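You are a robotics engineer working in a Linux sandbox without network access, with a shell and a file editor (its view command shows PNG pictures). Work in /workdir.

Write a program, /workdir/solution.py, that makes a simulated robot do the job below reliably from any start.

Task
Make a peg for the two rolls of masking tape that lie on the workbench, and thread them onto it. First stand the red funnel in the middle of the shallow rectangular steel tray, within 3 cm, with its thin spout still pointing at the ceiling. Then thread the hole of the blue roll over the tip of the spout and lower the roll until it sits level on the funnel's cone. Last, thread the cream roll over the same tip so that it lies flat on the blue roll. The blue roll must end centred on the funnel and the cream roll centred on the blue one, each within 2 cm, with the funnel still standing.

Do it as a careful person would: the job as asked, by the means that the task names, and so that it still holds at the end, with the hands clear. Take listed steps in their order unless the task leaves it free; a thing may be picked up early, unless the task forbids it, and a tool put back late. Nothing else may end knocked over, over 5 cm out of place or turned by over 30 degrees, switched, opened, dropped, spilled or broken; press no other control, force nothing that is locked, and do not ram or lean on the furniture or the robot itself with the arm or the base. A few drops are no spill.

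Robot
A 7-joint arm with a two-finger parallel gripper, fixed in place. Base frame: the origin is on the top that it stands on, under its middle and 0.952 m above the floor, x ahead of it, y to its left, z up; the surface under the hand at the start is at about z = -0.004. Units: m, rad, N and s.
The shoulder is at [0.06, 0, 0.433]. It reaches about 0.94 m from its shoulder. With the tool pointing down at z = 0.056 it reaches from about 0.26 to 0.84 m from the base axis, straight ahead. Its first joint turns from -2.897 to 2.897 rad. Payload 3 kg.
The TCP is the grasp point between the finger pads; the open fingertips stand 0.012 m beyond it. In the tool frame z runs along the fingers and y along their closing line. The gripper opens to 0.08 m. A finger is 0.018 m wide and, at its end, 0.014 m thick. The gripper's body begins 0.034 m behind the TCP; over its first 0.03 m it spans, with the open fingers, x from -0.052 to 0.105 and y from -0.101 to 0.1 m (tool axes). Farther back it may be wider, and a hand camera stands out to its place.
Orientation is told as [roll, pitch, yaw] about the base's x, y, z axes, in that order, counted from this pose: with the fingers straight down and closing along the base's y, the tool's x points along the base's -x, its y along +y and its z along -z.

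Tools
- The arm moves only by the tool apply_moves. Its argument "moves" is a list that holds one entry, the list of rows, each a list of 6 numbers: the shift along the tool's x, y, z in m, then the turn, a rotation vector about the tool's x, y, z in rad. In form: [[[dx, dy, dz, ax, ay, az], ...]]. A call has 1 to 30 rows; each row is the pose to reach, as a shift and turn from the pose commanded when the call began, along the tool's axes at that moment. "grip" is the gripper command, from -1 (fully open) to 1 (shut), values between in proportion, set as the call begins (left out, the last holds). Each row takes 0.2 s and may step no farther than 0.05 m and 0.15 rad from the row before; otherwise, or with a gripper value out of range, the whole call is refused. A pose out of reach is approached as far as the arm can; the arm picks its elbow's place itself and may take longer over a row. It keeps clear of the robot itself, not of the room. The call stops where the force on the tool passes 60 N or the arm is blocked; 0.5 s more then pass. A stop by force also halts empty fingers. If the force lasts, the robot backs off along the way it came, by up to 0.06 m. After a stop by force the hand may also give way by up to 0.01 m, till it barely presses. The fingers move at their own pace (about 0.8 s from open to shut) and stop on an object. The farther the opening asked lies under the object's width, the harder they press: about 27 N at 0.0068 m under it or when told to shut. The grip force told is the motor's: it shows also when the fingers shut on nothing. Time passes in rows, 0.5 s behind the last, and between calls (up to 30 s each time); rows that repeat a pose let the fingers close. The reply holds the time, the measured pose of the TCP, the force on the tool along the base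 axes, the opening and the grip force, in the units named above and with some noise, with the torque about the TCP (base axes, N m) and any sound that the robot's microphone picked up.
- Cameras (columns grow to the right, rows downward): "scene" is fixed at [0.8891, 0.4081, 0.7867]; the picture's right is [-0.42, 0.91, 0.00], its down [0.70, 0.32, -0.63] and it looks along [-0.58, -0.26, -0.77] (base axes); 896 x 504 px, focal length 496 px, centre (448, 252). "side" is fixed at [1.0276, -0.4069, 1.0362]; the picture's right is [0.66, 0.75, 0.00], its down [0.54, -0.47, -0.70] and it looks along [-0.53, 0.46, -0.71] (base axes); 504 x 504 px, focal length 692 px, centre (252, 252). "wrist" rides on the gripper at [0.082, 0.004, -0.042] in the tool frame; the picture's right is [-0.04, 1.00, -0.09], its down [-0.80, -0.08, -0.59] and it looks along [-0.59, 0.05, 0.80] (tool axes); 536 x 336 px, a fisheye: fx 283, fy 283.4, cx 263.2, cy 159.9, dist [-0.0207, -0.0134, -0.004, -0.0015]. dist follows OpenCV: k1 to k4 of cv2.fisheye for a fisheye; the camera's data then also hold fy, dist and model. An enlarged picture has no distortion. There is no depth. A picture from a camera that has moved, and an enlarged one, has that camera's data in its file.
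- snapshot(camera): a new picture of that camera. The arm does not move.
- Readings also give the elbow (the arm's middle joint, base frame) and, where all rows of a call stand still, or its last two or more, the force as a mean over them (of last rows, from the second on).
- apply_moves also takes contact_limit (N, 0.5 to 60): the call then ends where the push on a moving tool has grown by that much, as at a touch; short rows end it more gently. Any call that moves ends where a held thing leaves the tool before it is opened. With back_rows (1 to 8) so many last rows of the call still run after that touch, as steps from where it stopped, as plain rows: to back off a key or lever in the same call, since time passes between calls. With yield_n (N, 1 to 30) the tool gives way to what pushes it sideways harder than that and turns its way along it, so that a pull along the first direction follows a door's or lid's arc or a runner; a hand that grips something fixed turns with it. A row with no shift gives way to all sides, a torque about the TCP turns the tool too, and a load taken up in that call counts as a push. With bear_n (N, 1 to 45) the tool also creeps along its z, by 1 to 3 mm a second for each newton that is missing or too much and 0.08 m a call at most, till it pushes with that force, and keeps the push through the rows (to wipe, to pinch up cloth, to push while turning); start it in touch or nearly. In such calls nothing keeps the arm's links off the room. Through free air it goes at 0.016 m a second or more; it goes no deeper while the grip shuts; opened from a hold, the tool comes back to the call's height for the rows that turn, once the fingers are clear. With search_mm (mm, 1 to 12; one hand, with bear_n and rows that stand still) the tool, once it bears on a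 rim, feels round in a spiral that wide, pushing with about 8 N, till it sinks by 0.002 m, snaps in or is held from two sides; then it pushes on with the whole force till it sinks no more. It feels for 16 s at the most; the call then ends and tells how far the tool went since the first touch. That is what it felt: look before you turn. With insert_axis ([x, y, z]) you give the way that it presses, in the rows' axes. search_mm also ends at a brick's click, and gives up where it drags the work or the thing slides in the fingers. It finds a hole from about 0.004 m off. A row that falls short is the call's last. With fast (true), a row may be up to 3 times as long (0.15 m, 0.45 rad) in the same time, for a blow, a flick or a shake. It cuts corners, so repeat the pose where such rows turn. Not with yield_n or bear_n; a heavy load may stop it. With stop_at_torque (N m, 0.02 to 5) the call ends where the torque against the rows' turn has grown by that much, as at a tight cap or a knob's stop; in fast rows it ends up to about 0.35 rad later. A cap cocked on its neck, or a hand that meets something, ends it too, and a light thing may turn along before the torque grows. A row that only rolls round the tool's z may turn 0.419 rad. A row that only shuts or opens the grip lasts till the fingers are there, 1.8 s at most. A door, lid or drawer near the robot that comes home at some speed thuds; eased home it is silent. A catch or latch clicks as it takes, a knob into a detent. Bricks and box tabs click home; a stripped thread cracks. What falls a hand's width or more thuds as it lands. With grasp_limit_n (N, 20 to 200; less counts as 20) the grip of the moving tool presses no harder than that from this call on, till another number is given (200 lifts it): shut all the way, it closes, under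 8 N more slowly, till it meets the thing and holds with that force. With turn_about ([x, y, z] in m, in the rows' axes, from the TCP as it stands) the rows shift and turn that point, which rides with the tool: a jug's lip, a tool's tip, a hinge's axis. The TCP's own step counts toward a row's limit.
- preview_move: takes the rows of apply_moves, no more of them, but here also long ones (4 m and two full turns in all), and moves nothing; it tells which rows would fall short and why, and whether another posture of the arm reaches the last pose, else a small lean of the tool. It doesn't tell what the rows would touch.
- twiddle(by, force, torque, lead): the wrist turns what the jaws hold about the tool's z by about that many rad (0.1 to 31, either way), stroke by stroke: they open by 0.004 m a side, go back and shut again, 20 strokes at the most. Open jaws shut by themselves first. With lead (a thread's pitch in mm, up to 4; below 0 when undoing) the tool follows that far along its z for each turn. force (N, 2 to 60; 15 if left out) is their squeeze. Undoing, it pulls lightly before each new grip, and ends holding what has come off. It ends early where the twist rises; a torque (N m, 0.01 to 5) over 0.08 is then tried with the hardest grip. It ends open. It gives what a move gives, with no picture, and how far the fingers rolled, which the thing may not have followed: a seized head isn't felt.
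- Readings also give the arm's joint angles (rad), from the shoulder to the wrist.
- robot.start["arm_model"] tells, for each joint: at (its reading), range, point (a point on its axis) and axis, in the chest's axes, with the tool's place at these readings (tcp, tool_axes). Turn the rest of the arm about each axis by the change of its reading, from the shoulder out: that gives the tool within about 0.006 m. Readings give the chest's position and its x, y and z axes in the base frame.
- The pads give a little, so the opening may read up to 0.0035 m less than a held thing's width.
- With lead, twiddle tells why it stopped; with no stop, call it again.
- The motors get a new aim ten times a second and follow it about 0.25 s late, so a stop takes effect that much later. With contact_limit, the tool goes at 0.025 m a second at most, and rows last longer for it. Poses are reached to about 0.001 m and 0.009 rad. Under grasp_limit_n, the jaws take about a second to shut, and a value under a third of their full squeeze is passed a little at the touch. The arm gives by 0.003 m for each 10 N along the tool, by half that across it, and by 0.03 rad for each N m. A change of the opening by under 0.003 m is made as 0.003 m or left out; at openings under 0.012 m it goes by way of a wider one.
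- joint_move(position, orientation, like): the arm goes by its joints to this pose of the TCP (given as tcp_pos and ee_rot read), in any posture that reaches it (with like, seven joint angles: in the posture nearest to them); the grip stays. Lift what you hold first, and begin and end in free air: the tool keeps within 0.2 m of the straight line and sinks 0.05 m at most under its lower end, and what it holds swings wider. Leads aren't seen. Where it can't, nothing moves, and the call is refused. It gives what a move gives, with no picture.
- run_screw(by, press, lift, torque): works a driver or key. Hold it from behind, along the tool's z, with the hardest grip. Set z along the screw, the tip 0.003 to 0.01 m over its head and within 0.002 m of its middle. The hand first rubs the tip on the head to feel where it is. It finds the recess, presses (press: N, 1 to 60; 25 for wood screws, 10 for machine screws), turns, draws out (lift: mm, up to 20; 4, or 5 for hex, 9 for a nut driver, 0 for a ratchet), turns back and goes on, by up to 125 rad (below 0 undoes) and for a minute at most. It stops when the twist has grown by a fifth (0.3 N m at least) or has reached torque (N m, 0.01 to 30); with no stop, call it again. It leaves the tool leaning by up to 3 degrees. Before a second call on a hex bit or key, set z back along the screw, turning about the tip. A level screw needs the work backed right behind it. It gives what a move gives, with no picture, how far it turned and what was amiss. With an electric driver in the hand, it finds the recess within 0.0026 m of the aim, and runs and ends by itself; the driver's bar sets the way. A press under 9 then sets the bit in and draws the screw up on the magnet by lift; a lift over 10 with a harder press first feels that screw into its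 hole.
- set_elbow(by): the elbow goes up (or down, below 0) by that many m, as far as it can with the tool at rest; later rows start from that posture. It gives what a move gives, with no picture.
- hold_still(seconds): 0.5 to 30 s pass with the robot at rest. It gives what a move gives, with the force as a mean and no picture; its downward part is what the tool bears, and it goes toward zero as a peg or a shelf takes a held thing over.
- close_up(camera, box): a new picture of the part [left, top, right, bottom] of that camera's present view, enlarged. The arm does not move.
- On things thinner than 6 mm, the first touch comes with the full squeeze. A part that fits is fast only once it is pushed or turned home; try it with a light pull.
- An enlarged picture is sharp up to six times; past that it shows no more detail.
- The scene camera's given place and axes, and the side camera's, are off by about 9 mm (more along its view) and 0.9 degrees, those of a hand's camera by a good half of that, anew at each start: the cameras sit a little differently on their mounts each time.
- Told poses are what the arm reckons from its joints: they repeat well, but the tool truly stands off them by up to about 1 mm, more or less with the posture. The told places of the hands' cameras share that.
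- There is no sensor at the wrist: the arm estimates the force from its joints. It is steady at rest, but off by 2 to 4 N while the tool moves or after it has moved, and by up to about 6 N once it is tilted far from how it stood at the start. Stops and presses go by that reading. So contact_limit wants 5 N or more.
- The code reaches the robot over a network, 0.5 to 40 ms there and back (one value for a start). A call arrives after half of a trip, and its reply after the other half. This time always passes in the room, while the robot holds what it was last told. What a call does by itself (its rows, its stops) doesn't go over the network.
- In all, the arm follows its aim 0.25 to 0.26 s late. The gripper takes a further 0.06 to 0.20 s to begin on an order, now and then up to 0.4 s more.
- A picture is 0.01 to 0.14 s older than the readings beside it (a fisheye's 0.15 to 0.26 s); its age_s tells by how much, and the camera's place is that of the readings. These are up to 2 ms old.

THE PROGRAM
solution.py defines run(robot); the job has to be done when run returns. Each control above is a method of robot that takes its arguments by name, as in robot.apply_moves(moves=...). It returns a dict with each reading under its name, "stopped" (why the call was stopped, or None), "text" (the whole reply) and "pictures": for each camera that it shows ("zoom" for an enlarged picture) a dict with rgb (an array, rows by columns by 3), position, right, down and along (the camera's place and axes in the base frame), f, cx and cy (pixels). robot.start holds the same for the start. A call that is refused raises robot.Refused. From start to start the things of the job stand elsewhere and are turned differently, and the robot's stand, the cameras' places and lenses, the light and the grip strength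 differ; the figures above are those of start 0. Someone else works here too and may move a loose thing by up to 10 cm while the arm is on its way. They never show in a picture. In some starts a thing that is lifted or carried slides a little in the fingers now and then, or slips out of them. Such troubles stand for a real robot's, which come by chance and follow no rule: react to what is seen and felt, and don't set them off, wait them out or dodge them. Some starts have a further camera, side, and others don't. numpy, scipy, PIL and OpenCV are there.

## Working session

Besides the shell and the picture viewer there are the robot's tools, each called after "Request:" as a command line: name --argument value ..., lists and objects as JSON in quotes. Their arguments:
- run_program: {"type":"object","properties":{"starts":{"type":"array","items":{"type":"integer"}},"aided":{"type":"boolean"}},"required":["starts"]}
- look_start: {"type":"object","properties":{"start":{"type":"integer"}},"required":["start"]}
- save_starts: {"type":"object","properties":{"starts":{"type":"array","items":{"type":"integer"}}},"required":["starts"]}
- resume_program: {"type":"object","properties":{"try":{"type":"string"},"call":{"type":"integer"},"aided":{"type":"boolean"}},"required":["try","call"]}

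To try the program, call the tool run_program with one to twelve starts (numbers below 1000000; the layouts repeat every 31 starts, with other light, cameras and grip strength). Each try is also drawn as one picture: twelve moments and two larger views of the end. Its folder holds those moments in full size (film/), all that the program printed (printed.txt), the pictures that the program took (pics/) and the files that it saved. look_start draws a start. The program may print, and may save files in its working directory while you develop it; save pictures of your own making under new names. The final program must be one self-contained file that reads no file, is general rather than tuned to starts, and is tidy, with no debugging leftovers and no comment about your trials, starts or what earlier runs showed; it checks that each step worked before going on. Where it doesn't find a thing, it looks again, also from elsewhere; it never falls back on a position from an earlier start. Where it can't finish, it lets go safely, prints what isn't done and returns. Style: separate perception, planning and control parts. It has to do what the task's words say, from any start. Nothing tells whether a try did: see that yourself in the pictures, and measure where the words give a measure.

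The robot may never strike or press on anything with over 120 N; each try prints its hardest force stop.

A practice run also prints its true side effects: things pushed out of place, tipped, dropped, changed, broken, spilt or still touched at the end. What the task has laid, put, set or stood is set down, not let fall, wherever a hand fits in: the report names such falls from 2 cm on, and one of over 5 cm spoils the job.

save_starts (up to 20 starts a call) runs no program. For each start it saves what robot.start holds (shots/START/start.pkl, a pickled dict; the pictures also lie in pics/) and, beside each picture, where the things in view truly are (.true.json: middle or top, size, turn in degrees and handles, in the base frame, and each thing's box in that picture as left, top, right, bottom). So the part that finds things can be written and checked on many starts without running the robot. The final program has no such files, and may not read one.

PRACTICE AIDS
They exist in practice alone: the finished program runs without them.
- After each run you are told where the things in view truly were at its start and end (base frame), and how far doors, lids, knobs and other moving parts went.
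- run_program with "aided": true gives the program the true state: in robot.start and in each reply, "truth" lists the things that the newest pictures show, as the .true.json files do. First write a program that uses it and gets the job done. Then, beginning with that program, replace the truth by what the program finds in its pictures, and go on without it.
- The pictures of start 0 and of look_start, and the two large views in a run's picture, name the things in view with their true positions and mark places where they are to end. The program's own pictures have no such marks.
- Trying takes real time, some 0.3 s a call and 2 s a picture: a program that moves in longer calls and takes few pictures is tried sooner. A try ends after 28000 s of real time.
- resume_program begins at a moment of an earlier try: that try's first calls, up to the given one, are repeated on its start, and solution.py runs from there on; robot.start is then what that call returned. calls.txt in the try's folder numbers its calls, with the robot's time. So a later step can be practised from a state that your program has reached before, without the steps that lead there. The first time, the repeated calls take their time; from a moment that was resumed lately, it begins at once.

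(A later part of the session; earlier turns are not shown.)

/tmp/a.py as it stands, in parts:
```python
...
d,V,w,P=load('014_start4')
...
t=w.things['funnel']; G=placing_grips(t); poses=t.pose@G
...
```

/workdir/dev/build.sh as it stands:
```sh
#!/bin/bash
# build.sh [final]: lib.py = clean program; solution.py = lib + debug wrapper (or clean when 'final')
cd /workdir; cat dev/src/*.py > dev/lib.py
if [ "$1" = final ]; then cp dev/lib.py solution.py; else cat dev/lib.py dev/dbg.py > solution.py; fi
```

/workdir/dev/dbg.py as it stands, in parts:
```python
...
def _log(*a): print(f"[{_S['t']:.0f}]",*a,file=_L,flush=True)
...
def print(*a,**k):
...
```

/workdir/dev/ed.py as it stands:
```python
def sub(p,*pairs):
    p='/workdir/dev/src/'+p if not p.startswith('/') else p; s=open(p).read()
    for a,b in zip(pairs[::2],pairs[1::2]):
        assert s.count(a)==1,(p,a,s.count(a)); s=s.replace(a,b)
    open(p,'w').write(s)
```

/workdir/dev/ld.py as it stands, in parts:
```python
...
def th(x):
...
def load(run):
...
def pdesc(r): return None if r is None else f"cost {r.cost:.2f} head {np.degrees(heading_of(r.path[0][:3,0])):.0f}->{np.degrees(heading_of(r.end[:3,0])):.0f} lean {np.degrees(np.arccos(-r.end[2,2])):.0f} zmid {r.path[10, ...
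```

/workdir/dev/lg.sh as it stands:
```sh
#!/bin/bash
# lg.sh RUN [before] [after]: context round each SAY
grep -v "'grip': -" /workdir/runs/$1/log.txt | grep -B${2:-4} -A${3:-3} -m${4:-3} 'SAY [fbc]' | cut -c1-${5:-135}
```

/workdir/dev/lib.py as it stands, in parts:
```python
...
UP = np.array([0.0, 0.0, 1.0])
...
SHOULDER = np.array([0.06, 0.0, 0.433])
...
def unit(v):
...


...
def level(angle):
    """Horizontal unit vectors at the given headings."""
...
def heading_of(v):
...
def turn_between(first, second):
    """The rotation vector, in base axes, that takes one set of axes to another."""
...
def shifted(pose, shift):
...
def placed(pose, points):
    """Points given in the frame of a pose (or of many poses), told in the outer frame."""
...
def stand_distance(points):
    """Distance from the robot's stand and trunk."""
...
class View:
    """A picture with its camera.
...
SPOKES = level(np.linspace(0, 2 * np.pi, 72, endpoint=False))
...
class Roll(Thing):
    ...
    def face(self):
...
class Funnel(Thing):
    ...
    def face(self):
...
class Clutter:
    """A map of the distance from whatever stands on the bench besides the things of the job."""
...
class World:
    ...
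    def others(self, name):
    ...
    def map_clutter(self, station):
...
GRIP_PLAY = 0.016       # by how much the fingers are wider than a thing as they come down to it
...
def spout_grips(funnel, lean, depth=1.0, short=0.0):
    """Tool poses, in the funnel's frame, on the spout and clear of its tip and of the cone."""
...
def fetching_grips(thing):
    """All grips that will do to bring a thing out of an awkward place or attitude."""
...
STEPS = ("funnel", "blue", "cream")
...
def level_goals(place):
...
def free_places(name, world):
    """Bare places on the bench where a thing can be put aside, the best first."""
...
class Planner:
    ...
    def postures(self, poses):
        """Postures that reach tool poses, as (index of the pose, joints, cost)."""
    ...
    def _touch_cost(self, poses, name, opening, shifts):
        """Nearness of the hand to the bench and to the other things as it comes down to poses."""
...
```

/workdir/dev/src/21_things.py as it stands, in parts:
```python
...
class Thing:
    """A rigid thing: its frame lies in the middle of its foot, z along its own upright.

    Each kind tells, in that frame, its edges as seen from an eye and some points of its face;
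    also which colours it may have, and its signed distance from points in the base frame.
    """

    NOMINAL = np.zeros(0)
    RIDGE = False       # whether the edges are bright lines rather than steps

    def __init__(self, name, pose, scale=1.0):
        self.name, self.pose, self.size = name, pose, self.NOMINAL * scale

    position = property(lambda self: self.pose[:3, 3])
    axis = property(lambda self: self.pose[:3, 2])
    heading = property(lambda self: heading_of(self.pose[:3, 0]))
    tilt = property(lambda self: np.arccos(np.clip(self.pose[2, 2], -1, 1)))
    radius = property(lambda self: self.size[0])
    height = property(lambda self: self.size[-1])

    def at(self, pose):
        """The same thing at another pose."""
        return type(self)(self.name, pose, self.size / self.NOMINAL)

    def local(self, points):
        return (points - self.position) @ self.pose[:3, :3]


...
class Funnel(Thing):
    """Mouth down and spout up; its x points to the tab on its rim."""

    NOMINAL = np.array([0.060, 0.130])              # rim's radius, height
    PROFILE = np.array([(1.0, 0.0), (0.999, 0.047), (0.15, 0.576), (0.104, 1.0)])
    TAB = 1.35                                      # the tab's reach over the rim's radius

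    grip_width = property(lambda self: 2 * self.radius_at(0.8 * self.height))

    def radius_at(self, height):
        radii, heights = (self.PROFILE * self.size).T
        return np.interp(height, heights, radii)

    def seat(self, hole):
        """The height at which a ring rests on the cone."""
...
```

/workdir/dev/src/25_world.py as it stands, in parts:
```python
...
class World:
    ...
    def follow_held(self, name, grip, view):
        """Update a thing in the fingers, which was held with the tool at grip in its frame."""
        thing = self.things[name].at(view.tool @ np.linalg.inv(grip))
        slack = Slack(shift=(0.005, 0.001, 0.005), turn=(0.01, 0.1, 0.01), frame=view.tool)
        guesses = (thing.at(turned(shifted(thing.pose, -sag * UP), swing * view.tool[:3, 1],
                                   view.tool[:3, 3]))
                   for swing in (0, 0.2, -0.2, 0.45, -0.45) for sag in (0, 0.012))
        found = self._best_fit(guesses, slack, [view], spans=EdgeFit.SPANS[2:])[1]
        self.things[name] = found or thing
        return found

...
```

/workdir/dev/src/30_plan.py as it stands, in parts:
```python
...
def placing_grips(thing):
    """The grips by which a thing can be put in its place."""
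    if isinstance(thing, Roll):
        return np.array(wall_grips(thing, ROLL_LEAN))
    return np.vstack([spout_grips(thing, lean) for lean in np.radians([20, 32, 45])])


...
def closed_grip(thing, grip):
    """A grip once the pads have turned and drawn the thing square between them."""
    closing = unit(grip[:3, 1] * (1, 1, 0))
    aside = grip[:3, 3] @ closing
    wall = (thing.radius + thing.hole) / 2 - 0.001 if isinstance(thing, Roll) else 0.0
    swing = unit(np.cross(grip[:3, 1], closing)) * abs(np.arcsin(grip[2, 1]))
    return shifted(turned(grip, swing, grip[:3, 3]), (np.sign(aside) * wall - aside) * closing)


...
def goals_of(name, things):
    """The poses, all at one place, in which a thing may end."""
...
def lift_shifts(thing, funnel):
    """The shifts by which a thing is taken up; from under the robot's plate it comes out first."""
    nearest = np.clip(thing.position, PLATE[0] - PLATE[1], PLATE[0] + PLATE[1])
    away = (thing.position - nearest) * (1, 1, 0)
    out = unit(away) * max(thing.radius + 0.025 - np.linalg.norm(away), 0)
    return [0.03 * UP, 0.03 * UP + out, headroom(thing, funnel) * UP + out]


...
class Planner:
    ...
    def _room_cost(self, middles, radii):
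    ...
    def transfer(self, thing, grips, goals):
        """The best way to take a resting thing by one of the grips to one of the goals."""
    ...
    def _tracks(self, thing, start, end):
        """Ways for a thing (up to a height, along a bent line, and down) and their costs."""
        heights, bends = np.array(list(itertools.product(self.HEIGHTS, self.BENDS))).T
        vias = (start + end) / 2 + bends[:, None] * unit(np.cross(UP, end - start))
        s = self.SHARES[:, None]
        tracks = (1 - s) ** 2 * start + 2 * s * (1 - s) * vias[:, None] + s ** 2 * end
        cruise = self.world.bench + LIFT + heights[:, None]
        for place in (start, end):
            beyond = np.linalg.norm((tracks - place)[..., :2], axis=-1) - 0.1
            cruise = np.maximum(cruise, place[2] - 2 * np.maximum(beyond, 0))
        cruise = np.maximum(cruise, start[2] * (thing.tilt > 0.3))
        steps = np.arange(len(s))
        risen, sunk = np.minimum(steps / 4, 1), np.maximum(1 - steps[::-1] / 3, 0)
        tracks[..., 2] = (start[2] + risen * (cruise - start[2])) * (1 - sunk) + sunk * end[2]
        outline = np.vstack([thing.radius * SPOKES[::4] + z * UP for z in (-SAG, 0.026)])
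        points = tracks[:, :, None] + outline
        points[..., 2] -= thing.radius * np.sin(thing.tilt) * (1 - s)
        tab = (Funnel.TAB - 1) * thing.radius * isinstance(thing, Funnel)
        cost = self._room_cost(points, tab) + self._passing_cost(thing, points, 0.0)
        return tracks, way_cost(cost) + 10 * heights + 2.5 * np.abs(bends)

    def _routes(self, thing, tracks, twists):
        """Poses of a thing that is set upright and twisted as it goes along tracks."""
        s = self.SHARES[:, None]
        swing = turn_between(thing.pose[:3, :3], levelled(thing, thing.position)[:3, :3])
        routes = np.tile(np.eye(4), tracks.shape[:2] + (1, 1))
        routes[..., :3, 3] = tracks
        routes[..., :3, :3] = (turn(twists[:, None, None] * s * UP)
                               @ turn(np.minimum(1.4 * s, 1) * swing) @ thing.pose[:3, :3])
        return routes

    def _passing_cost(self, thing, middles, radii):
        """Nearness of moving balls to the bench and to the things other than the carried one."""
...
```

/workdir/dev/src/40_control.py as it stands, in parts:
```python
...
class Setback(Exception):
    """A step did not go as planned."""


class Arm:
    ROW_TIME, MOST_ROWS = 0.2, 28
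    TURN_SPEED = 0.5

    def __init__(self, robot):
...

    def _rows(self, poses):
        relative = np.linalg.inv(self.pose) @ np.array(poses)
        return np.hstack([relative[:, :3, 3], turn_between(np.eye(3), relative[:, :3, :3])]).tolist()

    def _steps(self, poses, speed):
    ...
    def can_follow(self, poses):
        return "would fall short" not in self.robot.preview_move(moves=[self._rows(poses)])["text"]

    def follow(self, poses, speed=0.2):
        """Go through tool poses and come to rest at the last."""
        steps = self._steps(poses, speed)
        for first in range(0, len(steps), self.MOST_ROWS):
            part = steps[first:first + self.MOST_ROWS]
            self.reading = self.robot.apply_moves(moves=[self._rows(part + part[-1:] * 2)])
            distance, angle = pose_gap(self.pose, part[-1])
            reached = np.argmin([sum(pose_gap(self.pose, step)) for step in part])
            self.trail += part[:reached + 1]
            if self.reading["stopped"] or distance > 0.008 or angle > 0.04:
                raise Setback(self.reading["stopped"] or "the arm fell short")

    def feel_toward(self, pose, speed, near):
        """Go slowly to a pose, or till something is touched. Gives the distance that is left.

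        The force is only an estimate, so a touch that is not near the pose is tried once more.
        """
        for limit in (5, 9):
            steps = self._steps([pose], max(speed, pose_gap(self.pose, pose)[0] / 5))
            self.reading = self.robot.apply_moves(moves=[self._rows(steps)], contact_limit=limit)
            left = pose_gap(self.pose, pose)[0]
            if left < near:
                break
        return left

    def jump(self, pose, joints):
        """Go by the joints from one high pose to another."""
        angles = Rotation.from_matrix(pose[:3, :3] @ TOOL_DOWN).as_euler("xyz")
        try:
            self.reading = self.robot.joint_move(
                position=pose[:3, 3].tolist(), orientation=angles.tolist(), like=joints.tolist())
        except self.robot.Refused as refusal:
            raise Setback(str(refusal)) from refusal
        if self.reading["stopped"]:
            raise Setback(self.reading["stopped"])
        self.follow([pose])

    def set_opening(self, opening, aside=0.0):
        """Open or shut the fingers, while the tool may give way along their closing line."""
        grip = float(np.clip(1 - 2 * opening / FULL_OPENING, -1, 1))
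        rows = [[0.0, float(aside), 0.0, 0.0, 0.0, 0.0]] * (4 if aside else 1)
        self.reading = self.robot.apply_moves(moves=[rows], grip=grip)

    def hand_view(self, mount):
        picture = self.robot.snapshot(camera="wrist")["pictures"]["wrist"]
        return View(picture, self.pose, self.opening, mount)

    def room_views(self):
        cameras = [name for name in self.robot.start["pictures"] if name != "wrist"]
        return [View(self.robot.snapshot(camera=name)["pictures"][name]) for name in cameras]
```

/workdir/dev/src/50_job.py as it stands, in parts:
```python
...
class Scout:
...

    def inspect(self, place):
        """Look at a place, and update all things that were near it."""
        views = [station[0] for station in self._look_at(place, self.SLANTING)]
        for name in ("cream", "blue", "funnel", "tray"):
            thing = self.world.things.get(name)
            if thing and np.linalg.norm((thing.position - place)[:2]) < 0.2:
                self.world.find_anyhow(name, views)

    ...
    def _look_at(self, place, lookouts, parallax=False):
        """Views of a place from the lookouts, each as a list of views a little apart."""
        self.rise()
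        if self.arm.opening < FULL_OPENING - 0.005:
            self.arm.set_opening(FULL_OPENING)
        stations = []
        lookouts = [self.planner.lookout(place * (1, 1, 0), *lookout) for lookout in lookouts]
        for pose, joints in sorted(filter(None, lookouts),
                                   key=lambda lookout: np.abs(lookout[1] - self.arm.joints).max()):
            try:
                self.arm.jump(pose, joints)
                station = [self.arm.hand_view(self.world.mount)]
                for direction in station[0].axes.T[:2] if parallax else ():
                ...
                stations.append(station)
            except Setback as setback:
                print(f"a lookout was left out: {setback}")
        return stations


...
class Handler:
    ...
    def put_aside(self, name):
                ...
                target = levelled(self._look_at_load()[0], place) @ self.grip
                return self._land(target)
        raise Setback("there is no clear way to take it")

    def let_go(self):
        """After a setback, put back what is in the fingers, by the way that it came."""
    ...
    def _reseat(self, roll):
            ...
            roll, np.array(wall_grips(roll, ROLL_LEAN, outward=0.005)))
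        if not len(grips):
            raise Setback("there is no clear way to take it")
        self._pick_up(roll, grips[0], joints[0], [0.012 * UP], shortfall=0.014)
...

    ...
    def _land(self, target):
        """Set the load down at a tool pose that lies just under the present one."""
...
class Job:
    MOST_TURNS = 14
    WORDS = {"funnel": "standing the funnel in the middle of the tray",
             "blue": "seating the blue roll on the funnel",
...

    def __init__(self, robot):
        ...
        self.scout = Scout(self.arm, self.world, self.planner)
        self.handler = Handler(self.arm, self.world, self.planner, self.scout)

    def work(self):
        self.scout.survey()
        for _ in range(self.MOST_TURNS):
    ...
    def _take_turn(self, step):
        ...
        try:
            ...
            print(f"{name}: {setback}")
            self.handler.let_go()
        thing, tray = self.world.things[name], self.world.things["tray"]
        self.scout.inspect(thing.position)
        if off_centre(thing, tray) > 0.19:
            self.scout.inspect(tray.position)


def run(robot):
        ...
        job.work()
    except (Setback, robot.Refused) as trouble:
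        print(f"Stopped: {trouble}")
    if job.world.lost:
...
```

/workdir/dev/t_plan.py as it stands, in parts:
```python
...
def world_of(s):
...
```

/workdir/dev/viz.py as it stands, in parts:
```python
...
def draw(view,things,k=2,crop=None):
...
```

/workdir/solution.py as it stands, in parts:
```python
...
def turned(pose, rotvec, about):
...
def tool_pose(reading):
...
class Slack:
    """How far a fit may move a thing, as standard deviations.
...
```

```bash
cd /workdir && cat >> /tmp/a.py <<'E'
print(P.limits.T)
print('heads',np.degrees(heading_of(poses[:,:3,0])).reshape(3,-1)[2].round())
for lean in (32,45,55,65,75):
  G=np.array(spout_grips(t,np.radians(lean))); poses=t.pose@G
  tc=P._touch_cost(poses,'funnel',t.grip_width+GRIP_PLAY,sh)
  i,q,c=P.postures(poses)
  print(lean,[(round(np.degrees(heading_of(poses[k,:3,0]))),round(tc[k],1),round(cc,1),qq.round(2)) for k,qq,cc in zip(i,q,c) if tc[k]<100][:6])
E
python /tmp/a.py | tail -9
```

```text
[]
[[-2.862 -1.728 -2.862  0.105 -2.862 -0.576 -3.648]
 [ 2.862  1.728  2.862  3.037  2.862  3.124  2.077]]
heads [-130. -115. -100.  -85.  -70.  -55.  -40.  -25.  -10.    5.   20.   35.   50.   65.   80.   95.  110.  125.  140.  155.  170. -175. -160. -145.]
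32 []
45 [(140, np.float64(2.8), np.float64(4.5), array([-1.04,  0.46,  0.49,  2.94, -0.14,  0.58,  0.33])), (140, np.float64(2.8), np.float64(4.5), array([-0.86,  0.42,  0.38,  2.94,  0.05,  0.58,  0.2 ])), (140, np.float64(2.8), np.float64(4.2), array([-0.33,  0.38,  0.03,  2.92,  0.47,  0.63, -0.09])), (140, np.float64(2.8), np.float64(3.8), array([ 0.19,  0.43, -0.36,  2.89,  0.77,  0.76, -0.3 ])), (140, np.float64(2.8), np.float64(4.0), array([-0.09,  0.39, -0.14,  2.91,  0.61,  0.68, -0.19])), (140, np.float64(2.8), np.float64(3.5), array([ 0.5 ,  0.51, -0.59,  2.87,  0.93,  0.87, -0.41]))]
55 [(140, np.float64(2.6), np.float64(3.0), array([-1.09,  0.56,  0.49,  2.82, -0.16,  0.79,  0.34])), (140, np.float64(2.6), np.float64(3.0), array([-0.87,  0.51,  0.35,  2.82,  0.03,  0.78,  0.2 ])), (140, np.float64(2.6), np.float64(2.9), array([-0.35,  0.47, -0.  ,  2.81,  0.39,  0.83, -0.07])), (140, np.float64(2.6), np.float64(2.8), array([-0.04,  0.49, -0.24,  2.79,  0.57,  0.9 , -0.2 ])), (140, np.float64(2.6), np.float64(2.8), array([-0.08,  0.49, -0.2 ,  2.8 ,  0.54,  0.89, -0.18])), (140, np.float64(2.6), np.float64(2.8), array([ 0.16,  0.53, -0.38,  2.78,  0.68,  0.96, -0.29]))]
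65 [(140, np.float64(2.6), np.float64(2.6), array([-1.1 ,  0.67,  0.47,  2.7 , -0.16,  0.98,  0.35])), (140, np.float64(2.6), np.float64(2.6), array([-0.62,  0.58,  0.16,  2.7 ,  0.19,  0.99,  0.07])), (140, np.float64(2.6), np.float64(2.6), array([-0.86,  0.61,  0.32,  2.7 ,  0.02,  0.97,  0.2 ])), (140, np.float64(2.6), np.float64(2.6), array([-0.36,  0.57, -0.03,  2.69,  0.34,  1.02, -0.06])), (140, np.float64(2.6), np.float64(2.6), array([-0.09,  0.6 , -0.23,  2.68,  0.5 ,  1.08, -0.19])), (140, np.float64(2.6), np.float64(2.6), array([-0.07,  0.6 , -0.24,  2.68,  0.51,  1.09, -0.2 ]))]
75 [(140, np.float64(2.7), np.float64(2.7), array([-1.1 ,  0.8 ,  0.45,  2.58, -0.16,  1.17,  0.36])), (140, np.float64(2.7), np.float64(2.7), array([-0.64,  0.7 ,  0.15,  2.58,  0.15,  1.16,  0.08])), (140, np.float64(2.7), np.float64(2.7), array([-0.85,  0.73,  0.29,  2.58,  0.02,  1.15,  0.2 ])), (140, np.float64(2.7), np.float64(2.7), array([-0.37,  0.69, -0.04,  2.57,  0.31,  1.2 , -0.06])), (140, np.float64(2.7), np.float64(2.7), array([-0.06,  0.73, -0.27,  2.56,  0.49,  1.28, -0.22])), (140, np.float64(2.7), np.float64(2.7), array([-0.14,  0.71, -0.21,  2.56,  0.44,  1.26, -0.18]))]
```

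```bash
cd /workdir && python - <<'E'
import sys; sys.path.insert(0,'dev')
from ed import sub
sub('21_things.py','''    RIDGE = False       # whether the edges are bright lines rather than steps
''','''    RIDGE = False       # whether the edges are bright lines rather than steps
    TAB = 0.0           # how far a tab stands out from the rim
''','''    TAB = 1.35                                      # the tab's reach over the rim's radius
''','''    TAB = 0.021
''')
sub('30_plan.py','''    out = unit(away) * max(thing.radius + 0.025 - np.linalg.norm(away), 0)
    return [0.03 * UP, 0.03 * UP + out,''','''    out = unit(away) * max(thing.radius + thing.TAB + 0.025 - np.linalg.norm(away), 0)
    return [0.012 * UP, 0.03 * UP + out,''',
'''        tab = (Funnel.TAB - 1) * thing.radius * isinstance(thing, Funnel)
        cost = self._room_cost(points, tab) +''','''        cost = self._room_cost(points, thing.TAB) +''',
'''np.radians([20, 32, 45])])''','''np.radians([20, 32, 45, 58])])''')
E
dev/build.sh; cat > /tmp/a.py <<'E'
import sys; sys.path.insert(0,'dev')
from ld import *
d,V,w,P=load('014_start4')
t=w.things['funnel']
for x in (0.195,0.185,0.175):
    t2=t.at(shifted(t.pose,np.array([x-t.position[0],0,0])))
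    w.things['funnel']=t2
    print(x,pdesc(P.transfer(t2,placing_grips(t2),goals_of('funnel',w.things))))
E
python /tmp/a.py
```

```text
0.195 cost 1.31 head -175->154 lean 58 zmid 0.15 q [-0.2  0.5  0.1  2.7 -0.2  0.9  0.1]
0.185 cost 3.13 head -175->154 lean 58 zmid 0.15 q [-0.6  0.6  0.4  2.8 -0.5  1.   0.3]
0.175 cost 6.00 head -175->154 lean 58 zmid 0.15 q [-0.6  0.6  0.4  2.8 -0.5  1.   0.3]
```

```bash
cd /workdir && cat > dev/t_moved.py <<'E'
import sys; sys.path.insert(0,'dev')
from t_plan import *
class NoClutter:
    def distance(s,p): return np.ones(p.shape[:-1])
rng=np.random.default_rng(int(sys.argv[1]))
n=0
for s in map(int,sys.argv[2:]):
    w,P,T=world_of(s); w.clutter=NoClutter(); w.first_places={k:t.position for k,t in w.things.items()}
    for name in STEPS:
        t0=w.things[name]; goals=goals_of(name,w.things)
        for a in rng.uniform(0,7)+np.arange(4)*np.pi/2:
            t=t0.at(shifted(t0.pose,0.085*level(np.array(a))))
            pts=placed(t.pose,np.vstack([t.radius*SPOKES+0.005*UP,t.face()]))
            if min([o.distance(pts).min() for o in w.others(name)]+[stand_distance(pts).min()])<0.003: continue
            w.things[name]=t; n+=1
            r=P.transfer(t,placing_grips(t),goals); how='direct'
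            if r is None:
                how='relay'
                for place in itertools.islice(free_places(name,w),2):
                    r=P.transfer(t,fetching_grips(t),level_goals(place))
                    if r: break
            if r is None or how=='relay': print(s,name,t.position[:2].round(3),f'r {np.hypot(*(t.position-SHOULDER)[:2]):.3f}',how,r and round(r.cost,1),flush=True)
        w.things[name]=t0.at(goals[0])
print('n',n)
E
(OMP_NUM_THREADS=1 timeout 500 python dev/t_moved.py 1 0 1 2 3 4 5 6 7 8 9 > /tmp/m1.txt 2>&1 & OMP_NUM_THREADS=1 timeout 500 python dev/t_moved.py 2 10 11 12 13 14 15 16 17 18 19 > /tmp/m2.txt 2>&1; wait); cat /tmp/m1.txt /tmp/m2.txt
```

```text
0 cream [ 0.15 -0.13] r 0.160 relay None
3 funnel [0.88 0.42] r 0.919 relay None
4 cream [ 0.99 -0.06] r 0.934 relay None
4 cream [1.02 0.06] r 0.962 relay None
6 funnel [0.59 0.74] r 0.911 relay None
6 funnel [0.66 0.65] r 0.881 relay 0.7
7 funnel [ 0.11 -0.91] r 0.913 relay None
7 cream [-0.11 -0.14] r 0.214 relay None
9 funnel [ 0.6  -0.74] r 0.916 relay None
n 104
10 blue [0.77 0.53] r 0.889 relay 1.8
10 cream [0.61 0.69] r 0.880 relay 0.8
11 blue [0.09 0.21] r 0.215 relay None
11 cream [0.13 0.11] r 0.131 relay None
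12 funnel [0.31 0.84] r 0.881 relay 0.5
15 funnel [ 0.39 -0.84] r 0.908 relay None
15 funnel [ 0.5  -0.79] r 0.900 relay None
17 cream [-0.14 -0.13] r 0.238 relay None
19 funnel [0.95 0.13] r 0.901 relay None
n 104
```

```bash
cd /workdir && python - <<'E'
import sys; sys.path.insert(0,'dev')
from ed import sub
sub('40_control.py','''    """A step did not go as planned."""

''','''    """A step did not go as planned."""


class DeadEnd(Setback):
    """No way was found to do a step."""

''','''    def _rows(self, poses):
        relative = np.linalg.inv(self.pose) @ np.array(poses)
        return np.hstack([relative[:, :3, 3], turn_between(np.eye(3), relative[:, :3, :3])]).tolist()
''','''    def _call(self, control, **arguments):
        try:
            return getattr(self.robot, control)(**arguments)
        except self.robot.Refused as refusal:
            raise Setback(str(refusal)) from refusal

    def _moves(self, poses):
        relative = np.linalg.inv(self.pose) @ np.array(poses)
        rotvecs = turn_between(np.eye(3), relative[:, :3, :3])
        return [np.hstack([relative[:, :3, 3], rotvecs]).tolist()]
''','''        return "would fall short" not in self.robot.preview_move(moves=[self._rows(poses)])["text"]
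''','''        reply = self._call("preview_move", moves=self._moves(poses))
        return "would fall short" not in reply["text"]
''','''self.robot.apply_moves(moves=[self._rows(part + part[-1:] * 2)])''','''self._call("apply_moves", moves=self._moves(part + part[-1:] * 2))''',
'''self.robot.apply_moves(moves=[self._rows(steps)], contact_limit=limit)''','''self._call("apply_moves", moves=self._moves(steps), contact_limit=limit)''',
'''        try:
            self.reading = self.robot.joint_move(
                position=pose[:3, 3].tolist(), orientation=angles.tolist(), like=joints.tolist())
        except self.robot.Refused as refusal:
            raise Setback(str(refusal)) from refusal
''','''        self.reading = self._call("joint_move", position=pose[:3, 3].tolist(),
                                  orientation=angles.tolist(), like=joints.tolist())
''','''self.robot.apply_moves(moves=[rows], grip=grip)''','''self._call("apply_moves", moves=[rows], grip=grip)''',
'''    def hand_view(self, mount):
        picture = self.robot.snapshot(camera="wrist")["pictures"]["wrist"]
        return View(picture, self.pose, self.opening, mount)
''','''    def _picture(self, camera):
        return self._call("snapshot", camera=camera)["pictures"][camera]

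    def hand_view(self, mount):
        return View(self._picture("wrist"), self.pose, self.opening, mount)
''','''        return [View(self.robot.snapshot(camera=name)["pictures"][name]) for name in cameras]''',
'''        return [View(self._picture(camera)) for camera in cameras]''')
sub('50_job.py','''                return self._land(target)
        raise Setback("there is no clear way to take it")''','''                return self._land(target)
        raise DeadEnd("there is no clear way to take it")''',
'''        if not len(grips):
            raise Setback("there is no clear way to take it")''','''        if not len(grips):
            raise DeadEnd("there is no clear way to take it")''',
'''    def inspect(self, place):''','''    def map_anew(self):
        """Forget what else stands about, and map it again."""
        self.world.clutter = Clutter(self.world.bench)
        for place in self.world.first_places.values():
            for station in self._look_at(place, self.STEEP, parallax=True):
                self.world.map_clutter(station)

    def inspect(self, place):''',
'''    MOST_TURNS = 14
''','''    MOST_TURNS, MOST_DEAD_ENDS = 14, 2
''','''self.planner, self.scout)

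    def work''','''self.planner, self.scout)
        self.dead_ends = 0

    def work''',
'''            self.handler.let_go()
''','''            self.handler.let_go()
            if isinstance(setback, DeadEnd):
                self.dead_ends += 1
                if self.dead_ends > self.MOST_DEAD_ENDS:
                    raise
                self.scout.map_anew()
''','''    except (Setback, robot.Refused) as trouble:
        print(f"Stopped: {trouble}")''','''    except Setback as setback:
        print(f"Stopped: {setback}")''')
E
dev/build.sh; python -c "import sys; sys.path.insert(0,'dev'); import lib"
```

```text
(no output)
```

Request:
run_program --starts '[4,6,17,18,19]' --aided true

```text
start 4: the program ran to its end; ended at 678 s after 466 calls; force stops 0; side effects: none; picture: runs/015_start4/film.png
truly, at the start (base frame, m): funnel middle [0.268, -0.029, 0.064], turned -132.0 degrees; drip tray top [0.537, 0.087, 0.001], turned -149.0 degrees; masking tape middle [0.787, -0.059, 0.01], turned 116.0 degrees; masking tape middle [0.948, 0.014, 0.01], turned -2.0 degrees; jointing paste tube middle [0.485, -0.316, 0.011], turned 164.0 degrees; red screwdriver middle [0.509, -0.373, 0.003], turned -10.0 degrees; crumpled tissue middle [0.339, -0.42, 0.006], its own corners [[0.369, -0.389, -0.001], [0.329, -0.395, -0.001], [0.292, -0.445, -0.002], [0.372, -0.428, -0.001]], 91% lying open; oil can trigger middle [0.557, -0.455, 0.053], turned to -0.0 degrees (shut 0.0, open 12.0); oily rag middle [0.506, -0.397, -0.001], its own corners [[0.639, -0.247, -0.002], [0.314, -0.243, -0.002], [0.457, -0.612, -0.002], [0.724, -0.472, -0.002]], 100% lying open; thickest hex key middle [0.34, -0.424, 0.001], turned -82.0 degrees; yellow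 oil can middle [0.592, -0.395, 0.029], turned -74.0 degrees; black pump head middle [0.574, -0.423, 0.024], turned -74.0 degrees; measuring beaker middle [0.194, -0.174, 0.023], turned -141.0 degrees; yellow spout middle [0.605, -0.318, 0.003], turned 147.0 degrees; thinnest hex key middle [0.426, -0.46, 0.0], turned -107.0 degrees; pump outlet middle [0.541, -0.485, 0.033], turned to -0.0 degrees (shut 0.0, open 4.0)
truly, at the end (base frame, m): funnel middle [0.536, 0.081, 0.068], turned -140.0 degrees; drip tray top [0.537, 0.087, 0.001], turned -149.0 degrees; masking tape middle [0.544, 0.089, 0.051], turned 143.0 degrees; masking tape middle [0.92, 0.007, 0.01], turned 0.0 degrees; green bottle cap middle [0.805, 0.125, 0.161], turned 116.0 degrees; lid middle [0.946, -0.217, 0.212], turned 158.0 degrees; steel drip tray middle [0.537, 0.087, 0.006], turned -149.0 degrees; machine oil bottle middle [0.805, 0.125, 0.082], turned 116.0 degrees
truly, parts that move: oil can trigger turns from 0 (shut) to 12 (open) degrees: -0 at the start, -0 to -0 on the way, -0 at the end; pump outlet turns from 0 (shut) to 4 (open) degrees: -0 at the start, -0 to -0 on the way, -0 at the end
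cream: it cannot be made out in the fingers
cream: it cannot be made out in the fingers
cream: it cannot be made out in the fingers
cream: it cannot be made out in the fingers
cream: it cannot be made out in the fingers
cream: it cannot be made out in the fingers
cream: it cannot be made out in the fingers
cream: it cannot be made out in the fingers
cream: it cannot be made out in the fingers
cream: it cannot be made out in the fingers
cream: it cannot be made out in the fingers
cream: it cannot be made out in the fingers
Not done: laying the cream roll on the blue one

start 6: the program ran to its end; ended at 195 s after 147 calls; force stops 0; side effects: none; picture: runs/015_start6/film.png
truly, at the start (base frame, m): funnel middle [0.563, 0.664, 0.058], turned 157.0 degrees; drip tray top [0.466, 0.452, -0.005], turned 29.0 degrees; masking tape middle [0.175, 0.33, 0.005], turned -7.0 degrees; masking tape middle [0.258, 0.131, 0.005], turned -127.0 degrees; yellow oil can middle [-0.066, 0.582, 0.024], turned 155.0 degrees; yellow spout middle [-0.018, 0.522, -0.003], turned 15.0 degrees; metal bottle cap middle [-0.115, 0.478, -0.001], turned 50.0 degrees; oil can trigger middle [-0.088, 0.649, 0.047], turned to -0.0 degrees (shut 0.0, open 12.0); black pump head middle [-0.075, 0.614, 0.019], turned 155.0 degrees; jointing paste tube middle [0.063, 0.609, 0.005], turned 32.0 degrees; cotton bud middle [-0.156, 0.596, -0.005], turned -18.0 degrees; pump outlet middle [-0.099, 0.68, 0.027], turned to -0.0 degrees (shut 0.0, open 4.0); oily rag middle [-0.011, 0.648, -0.006], its own corners [[0.012, 0.45, -0.008], [0.231, 0.689, -0.008], [-0.138, 0.827, -0.008], [-0.212, 0.536, -0.008]], 100% lying open; red screwdriver middle [0.005, 0.629, -0.002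], turned -139.0 degrees; black can grip middle [-0.256, 0.362, -0.002], turned 74.0 degrees
truly, at the end (base frame, m): funnel middle [0.448, 0.434, 0.063], turned -162.0 degrees; drip tray top [0.466, 0.452, -0.005], turned 29.0 degrees; masking tape middle [0.458, 0.437, 0.044], turned -12.0 degrees; masking tape middle [0.46, 0.437, 0.07], turned -125.0 degrees; steel drip tray middle [0.466, 0.452, 0.001], turned 29.0 degrees
truly, parts that move: oil can trigger turns from 0 (shut) to 12 (open) degrees: -0 at the start, -0 to -0 on the way, -0 at the end; pump outlet turns from 0 (shut) to 4 (open) degrees: -0 at the start, -0 to -0 on the way, -0 at the end
Done: both rolls are on the funnel.

start 17: the program ran to its end; ended at 193 s after 147 calls; force stops 0; side effects: none; picture: runs/015_start17/film.png
truly, at the start (base frame, m): funnel middle [0.368, -0.69, 0.059], turned -17.0 degrees; drip tray top [0.134, -0.533, 0.0], turned -43.0 degrees; masking tape middle [0.013, -0.328, 0.009], turned 139.0 degrees; masking tape middle [-0.082, -0.196, 0.009], turned 20.0 degrees; steel drip tray middle [0.134, -0.533, 0.005], turned -43.0 degrees
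truly, at the end (base frame, m): funnel middle [0.147, -0.544, 0.063], turned -33.0 degrees; drip tray top [0.134, -0.533, 0.0], turned -43.0 degrees; masking tape middle [0.138, -0.538, 0.045], turned 147.0 degrees; masking tape middle [0.137, -0.538, 0.07], turned -12.0 degrees; steel drip tray middle [0.134, -0.533, 0.005], turned -43.0 degrees
truly, parts that move: bench scale tare button slides from 0 (shut) to 2 (open) mm: -0 at the start, -0 to -0 on the way, -0 at the end
Done: both rolls are on the funnel.

start 18: the program ran to its end; ended at 191 s after 147 calls; force stops 0; side effects: none; picture: runs/015_start18/film.png
truly, at the start (base frame, m): funnel middle [0.617, 0.393, 0.059], turned 140.0 degrees; drip tray top [0.55, 0.138, -0.004], turned -156.0 degrees; masking tape middle [0.317, 0.169, 0.005], turned -134.0 degrees; masking tape middle [0.257, -0.213, 0.005], turned -40.0 degrees; lid middle [0.294, -0.017, 0.146], turned -29.0 degrees; steel drip tray middle [0.55, 0.138, 0.001], turned -156.0 degrees; penetrating oil can middle [0.294, -0.017, 0.073], turned -29.0 degrees
truly, at the end (base frame, m): funnel middle [0.54, 0.136, 0.063], turned -170.0 degrees; drip tray top [0.55, 0.138, -0.004], turned -156.0 degrees; masking tape middle [0.55, 0.137, 0.044], turned -140.0 degrees; masking tape middle [0.547, 0.139, 0.071], turned -43.0 degrees; lid middle [0.294, -0.017, 0.146], turned -29.0 degrees; steel drip tray middle [0.55, 0.138, 0.001], turned -156.0 degrees
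truly, parts that move: oil can trigger turns from 0 (shut) to 12 (open) degrees: -0 at the start, -0 to -0 on the way, -0 at the end; bench scale tare button slides from 0 (shut) to 2 (open) mm: -0 at the start, -0 to -0 on the way, -0 at the end
Done: both rolls are on the funnel.

start 19: the program ran to its end; ended at 200 s after 149 calls; force stops 0; side effects: none; picture: runs/015_start19/film.png
truly, at the start (base frame, m): funnel middle [0.859, 0.126, 0.06], turned 138.0 degrees; drip tray top [0.601, 0.042, -0.003], turned 103.0 degrees; masking tape middle [0.229, 0.149, 0.006], turned -42.0 degrees; masking tape middle [0.34, -0.033, 0.006], turned 38.0 degrees; steel drip tray middle [0.601, 0.042, 0.002], turned 103.0 degrees
truly, at the end (base frame, m): funnel middle [0.597, 0.053, 0.064], turned 112.0 degrees; drip tray top [0.601, 0.042, -0.003], turned 103.0 degrees; masking tape middle [0.602, 0.044, 0.045], turned -69.0 degrees; masking tape middle [0.6, 0.045, 0.072], turned 36.0 degrees; steel drip tray middle [0.601, 0.042, 0.002], turned 103.0 degrees; lid middle [0.724, 0.285, 0.231], turned 80.0 degrees
truly, parts that move: vice jaw slides from 0 (shut) to 86 (open) mm: 0 at the start, 0 to 0 on the way, 0 at the end
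Done: both rolls are on the funnel.
```

```bash
cd /workdir; dev/lg.sh 015_start4 10 6 1 170; echo; grep -E "funnel|tray" runs/015_start6/log.txt | cut -c1-140; cat > /tmp/a.py <<'E'
import sys; sys.path.insert(0,'dev')
from ld import *; from viz import draw
d,V,w,P=load('015_start4')
H=[v for v in V if v.held=='cream']
ims=[]
for v in (H[0],H[-1]):
    t=th(v.known['cream']).at(v.tool@np.linalg.inv(v.grip)); ims.append(draw(v,[t],1.4)); print(t.position,[(x['centre'],x['tilt']) for x in v.truth if x['name']=='masking tape'])
cv2.imwrite('/tmp/a.png',np.hstack(ims))
E
python /tmp/a.py
```

```text
[147] follow_resting v37 q0.92 0.1s tray [537.2  86.9  -1.8] tilt 0.0 ERR [ 0.2 -0.1  1.5] tilt 0 
[147] find_anyhow v37 q0.92 0.1s tray [537.2  86.9  -1.8] tilt 0.0 ERR [ 0.2 -0.1  1.5] tilt 0 
[147] plan cream 0.1s None
[147] plan cream 0.5s cost 4.55 head -75->-75 lean 28 zmax 0.08 zmid 0.08 q [-0.1  1.5  0.2  0.8  0.   0.4 -2. ]
[153] follow_resting v38 q0.99 0.1s cream [947.6  12.5  -2.7] tilt 0.0 ERR [-0.4 -1.5  0.8] tilt 0 
[154]   #122 apply_moves {'grip': 0.11} [0.8951, -0.0028, 0.1522] F [-0.1, 2.1, 0.8] w 0.0352 0.0  [] 
[156] follow_resting v39 q0.99 0.0s cream [947.5  12.8  -3. ] tilt 0.0 ERR [-0.5 -1.2  0.5] tilt 0 
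[159]   #125 apply_moves {'contact_limit': 5} [0.8931, -0.0016, 0.0257] F [0.5, 1.1, 2.6] w 0.0352 0.2  [] 
[160]   #126 apply_moves {'grip': 1.0} [0.8942, -0.0018, 0.028] F [1.7, 1.9, 4.2] w 0.0192 45.0  [] 
[162] follow_held v40 q0.55 0.2s cream None 
[162] SAY cream: it cannot be made out in the fingers
[167]   #130 apply_moves {'contact_limit': 5} [0.8934, -0.001, 0.0295] F [0.1, 0.9, 2.0] w 0.0184 45.6 stopped in row 12: the force on the tool changed by as much as was 
[168]   #131 apply_moves {'grip': 0.28} [0.8891, -0.0021, 0.0272] F [1.1, 0.2, 0.8] w 0.0284 0.1  [] 
[182] find_anyhow v42 q0.95 0.3s cream [944.8  13.9  -1.9] tilt 0.0 ERR [-0.2 -1.1  1.6] tilt 0 
[190] find_anyhow v44 q0.98 0.1s blue [544.   87.7  38.2] tilt 1.5 ERR [ 0.  -0.9  0.5] tilt 1 
[190] follow_resting v44 q0.88 0.1s funnel [544.   86.7   2.1] tilt 0.0 ERR [ 0.  -1.6  1.1] tilt 0 dyaw 2 
[190] find_anyhow v44 q0.88 0.1s funnel [544.   86.7   2.1] tilt 0.0 ERR [ 0.  -1.6  1.1] tilt 0 dyaw 2 

[53] measure v23 q0.99 0.5s funnel [571.9 657.7  -5.6] tilt 0.0 ERR [-1.3 -3.   2.7] tilt 0 dyaw 5 [ 61.3 132.6]
[53] measure v23 q0.91 0.3s tray [464.8 449.4  -5.6] tilt 0.0 [105.2  73.3  18.4]
[53] plan funnel 0.7s cost 0.15 head 87->122 lean 45 zmax 0.15 zmid 0.15 q [ 0.9  1.3 -0.   1.   1.3  0.5  1.5]
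[68] follow_resting v24 q0.97 0.1s funnel [572.9 659.5  -5.1] tilt 0.0 ERR [-0.2 -0.8  3.2] tilt 0 dyaw 3 
[71] follow_resting v25 q0.98 0.0s funnel [572.9 659.5  -5.1] tilt 0.0 ERR [-0.1 -0.8  3.3] tilt 0 dyaw 3 
[77] follow_held v26 q0.98 0.0s funnel [573.8 659.5  49.2] tilt 0.3 ERR [-0.  -0.7  2.5] tilt 0 dyaw 3 
[77] plan funnel 0.1s cost 0.14 head 88->125 lean 45 zmax 0.15 zmid 0.15 q [ 0.9  1.2 -0.   1.1  1.2  0.5  1.5]
[80] follow_held v27 q0.94 0.1s funnel [464.6 449.3  52.8] tilt 0.3 ERR [ 0.4 -0.1  2.1] tilt 0 dyaw 3 
[80] follow_resting v27 q1.00 0.1s tray [465.6 451.5  -5.6] tilt 0.0 ERR [-0.4 -0.5  2.7] tilt 0 
[82] follow_held v28 q0.96 0.1s funnel [465.3 451.4  33.1] tilt 0.2 ERR [-0.  -0.5  2.4] tilt 0 dyaw 3 
[82] follow_resting v28 q1.00 0.1s tray [465.7 451.4  -5.4] tilt 0.0 ERR [-0.3 -0.6  2.8] tilt 0 
[102] find_anyhow v30 q0.99 0.2s funnel [464.5 449.3  -1.6] tilt 0.0 ERR [-0.8 -1.8  1.7] tilt 0 dyaw 2 
[102] follow_resting v30 q0.81 0.1s tray [465.3 449.9  -5.4] tilt 0.0 ERR [-0.7 -2.1  2.8] tilt 0 
[102] find_anyhow v30 q0.81 0.1s tray [465.3 449.9  -5.4] tilt 0.0 ERR [-0.7 -2.1  2.8] tilt 0 
[123] follow_resting v34 q0.88 0.0s funnel [464.8 449.7  -1.6] tilt 0.0 ERR [-0.5 -1.4  1.7] tilt 0 dyaw 2 
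[128] follow_resting v35 q0.55 0.1s funnel None 
[148] follow_resting v37 q0.88 0.1s funnel [457.8 435.6  -1.5] tilt 0.0 ERR [-0.5 -1.5  1.8] tilt 0 dyaw -1 
[148] find_anyhow v37 q0.88 0.1s funnel [457.8 435.6  -1.5] tilt 0.0 ERR [-0.5 -1.5  1.8] tilt 0 dyaw -1 
[148] follow_resting v37 q0.87 0.1s tray [465.3 449.8  -5.4] tilt 0.0 ERR [-0.7 -2.2  2.8] tilt 0 
[148] find_anyhow v37 q0.87 0.1s tray [465.3 449.8  -5.4] tilt 0.0 ERR [-0.7 -2.2  2.8] tilt 0 
[194] follow_resting v44 q0.89 0.1s funnel [457.7 435.8  -1.5] tilt 0.0 ERR [-0.5 -1.3  1.8] tilt 0 dyaw -1 
[194] find_anyhow v44 q0.89 0.1s funnel [457.7 435.8  -1.5] tilt 0.0 ERR [-0.5 -1.3  1.8] tilt 0 dyaw -1 
[194] follow_resting v44 q0.89 0.1s tray [465.3 449.9  -5.4] tilt 0.0 ERR [-0.7 -2.1  2.8] tilt 0 
[194] find_anyhow v44 q0.89 0.1s tray [465.3 449.9  -5.4] tilt 0.0 ERR [-0.7 -2.1  2.8] tilt 0 
[194] SAY Done: both rolls are on the funnel.
[194] END funnel [457.7 435.8  -1.5] tilt 0.0 ERR [-0.5 -1.3  1.8] tilt 0 dyaw -1
[194] END tray [465.3 449.9  -5.4] tilt 0.0 ERR [-0.7 -2.1  2.8] tilt 0
[0.948 0.013 0.076] [([0.544, 0.089, 0.051], 1), ([0.945, 0.015, 0.066], 7)]
[0.924 0.007 0.077] [([0.544, 0.089, 0.051], 1), ([0.922, 0.007, 0.067], 7)]
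```

View /tmp/a.png

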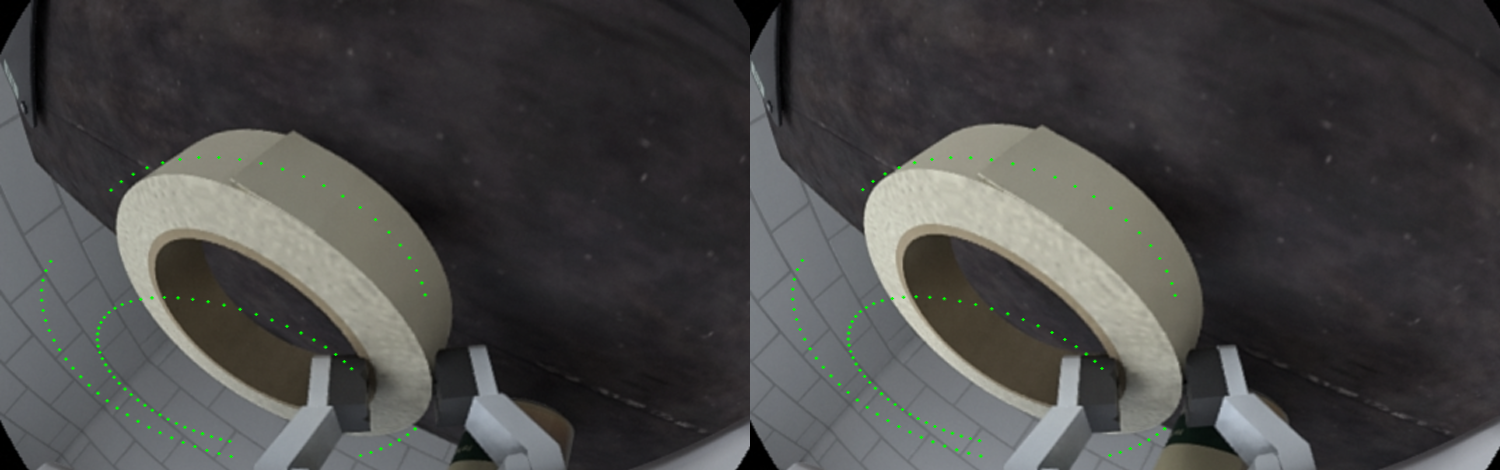

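```bash
cd /workdir && python - <<'E'
import sys; sys.path.insert(0,'dev')
from ed import sub
sub('30_plan.py','''    """A grip once the pads have turned and drawn the thing square between them."""''','''    """A grip once the pads have drawn the thing to the middle between them."""''',
'''    swing = unit(np.cross(grip[:3, 1], closing)) * abs(np.arcsin(grip[2, 1]))
    return shifted(turned(grip, swing, grip[:3, 3]), (np.sign(aside) * wall - aside) * closing)
''','''    return shifted(grip, (np.sign(aside) * wall - aside) * closing)
''')
sub('25_world.py','''        slack = Slack(shift=(0.005, 0.001, 0.005), turn=(0.01, 0.1, 0.01), frame=view.tool)
        guesses = (thing.at(turned(shifted(thing.pose, -sag * UP), swing * view.tool[:3, 1],
                                   view.tool[:3, 3]))
                   for swing in (0, 0.2, -0.2, 0.45, -0.45) for sag in (0, 0.012))
''','''        cant = abs(grip[2, 1])          # pads that do not lie flat on it let it rock as well
        slack = Slack(shift=(0.005, 0.001 + 0.01 * cant, 0.005),
                      turn=(0.01 + 0.3 * cant, 0.1, 0.01), frame=view.tool)
        swings = [0 * UP] + [angle * view.tool[:3, k] for angle in (0.2, -0.2, 0.45, -0.45)
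                             for k in (1, 0)]
        guesses = (thing.at(turned(shifted(thing.pose, -sag * UP), swing, view.tool[:3, 3]))
                   for swing in swings for sag in (0, 0.012))
''')
sub('/workdir/dev/dbg.py','''            return r
        return g
''','''            if TRACE and n=='apply_moves' and (j:=_S['job']).world.things.get('tray') and np.linalg.norm(np.array(r['tcp_pos'])-j.world.things['tray'].position)<0.15 and r['tcp_pos'][2]<0.135:
                T=s.r.snapshot(camera='wrist')['truth']; P=tool_pose(r); c=j.world.things['tray'].position
                u=unit(P[:3,1]*(1,1,0)); u*=np.sign(u@(P[:3,3]-c)); f=unit(np.cross(UP,u)); f*=np.sign(f@P[:3,0]); M=np.array([u,f,UP])
                _log('TR',_S['n'],'tcp',M@(P[:3,3]-c)*1000,'F',M@r['wrist_force'],*[f"{t['name'][:3]} {M@(np.array(t['centre'])-c-(t['name']=='funnel')*0.0105*level(np.radians(t['yaw'])))*1000} t{t['tilt']}" for t in T if t['name'] in('funnel','masking tape') and np.linalg.norm(t['centre']-c)<0.2])
            return r
        return g
TRACE=False
''')
E
dev/build.sh; sed -i 's/^TRACE=False/TRACE=True/' solution.py
```

```text
(no output)
```

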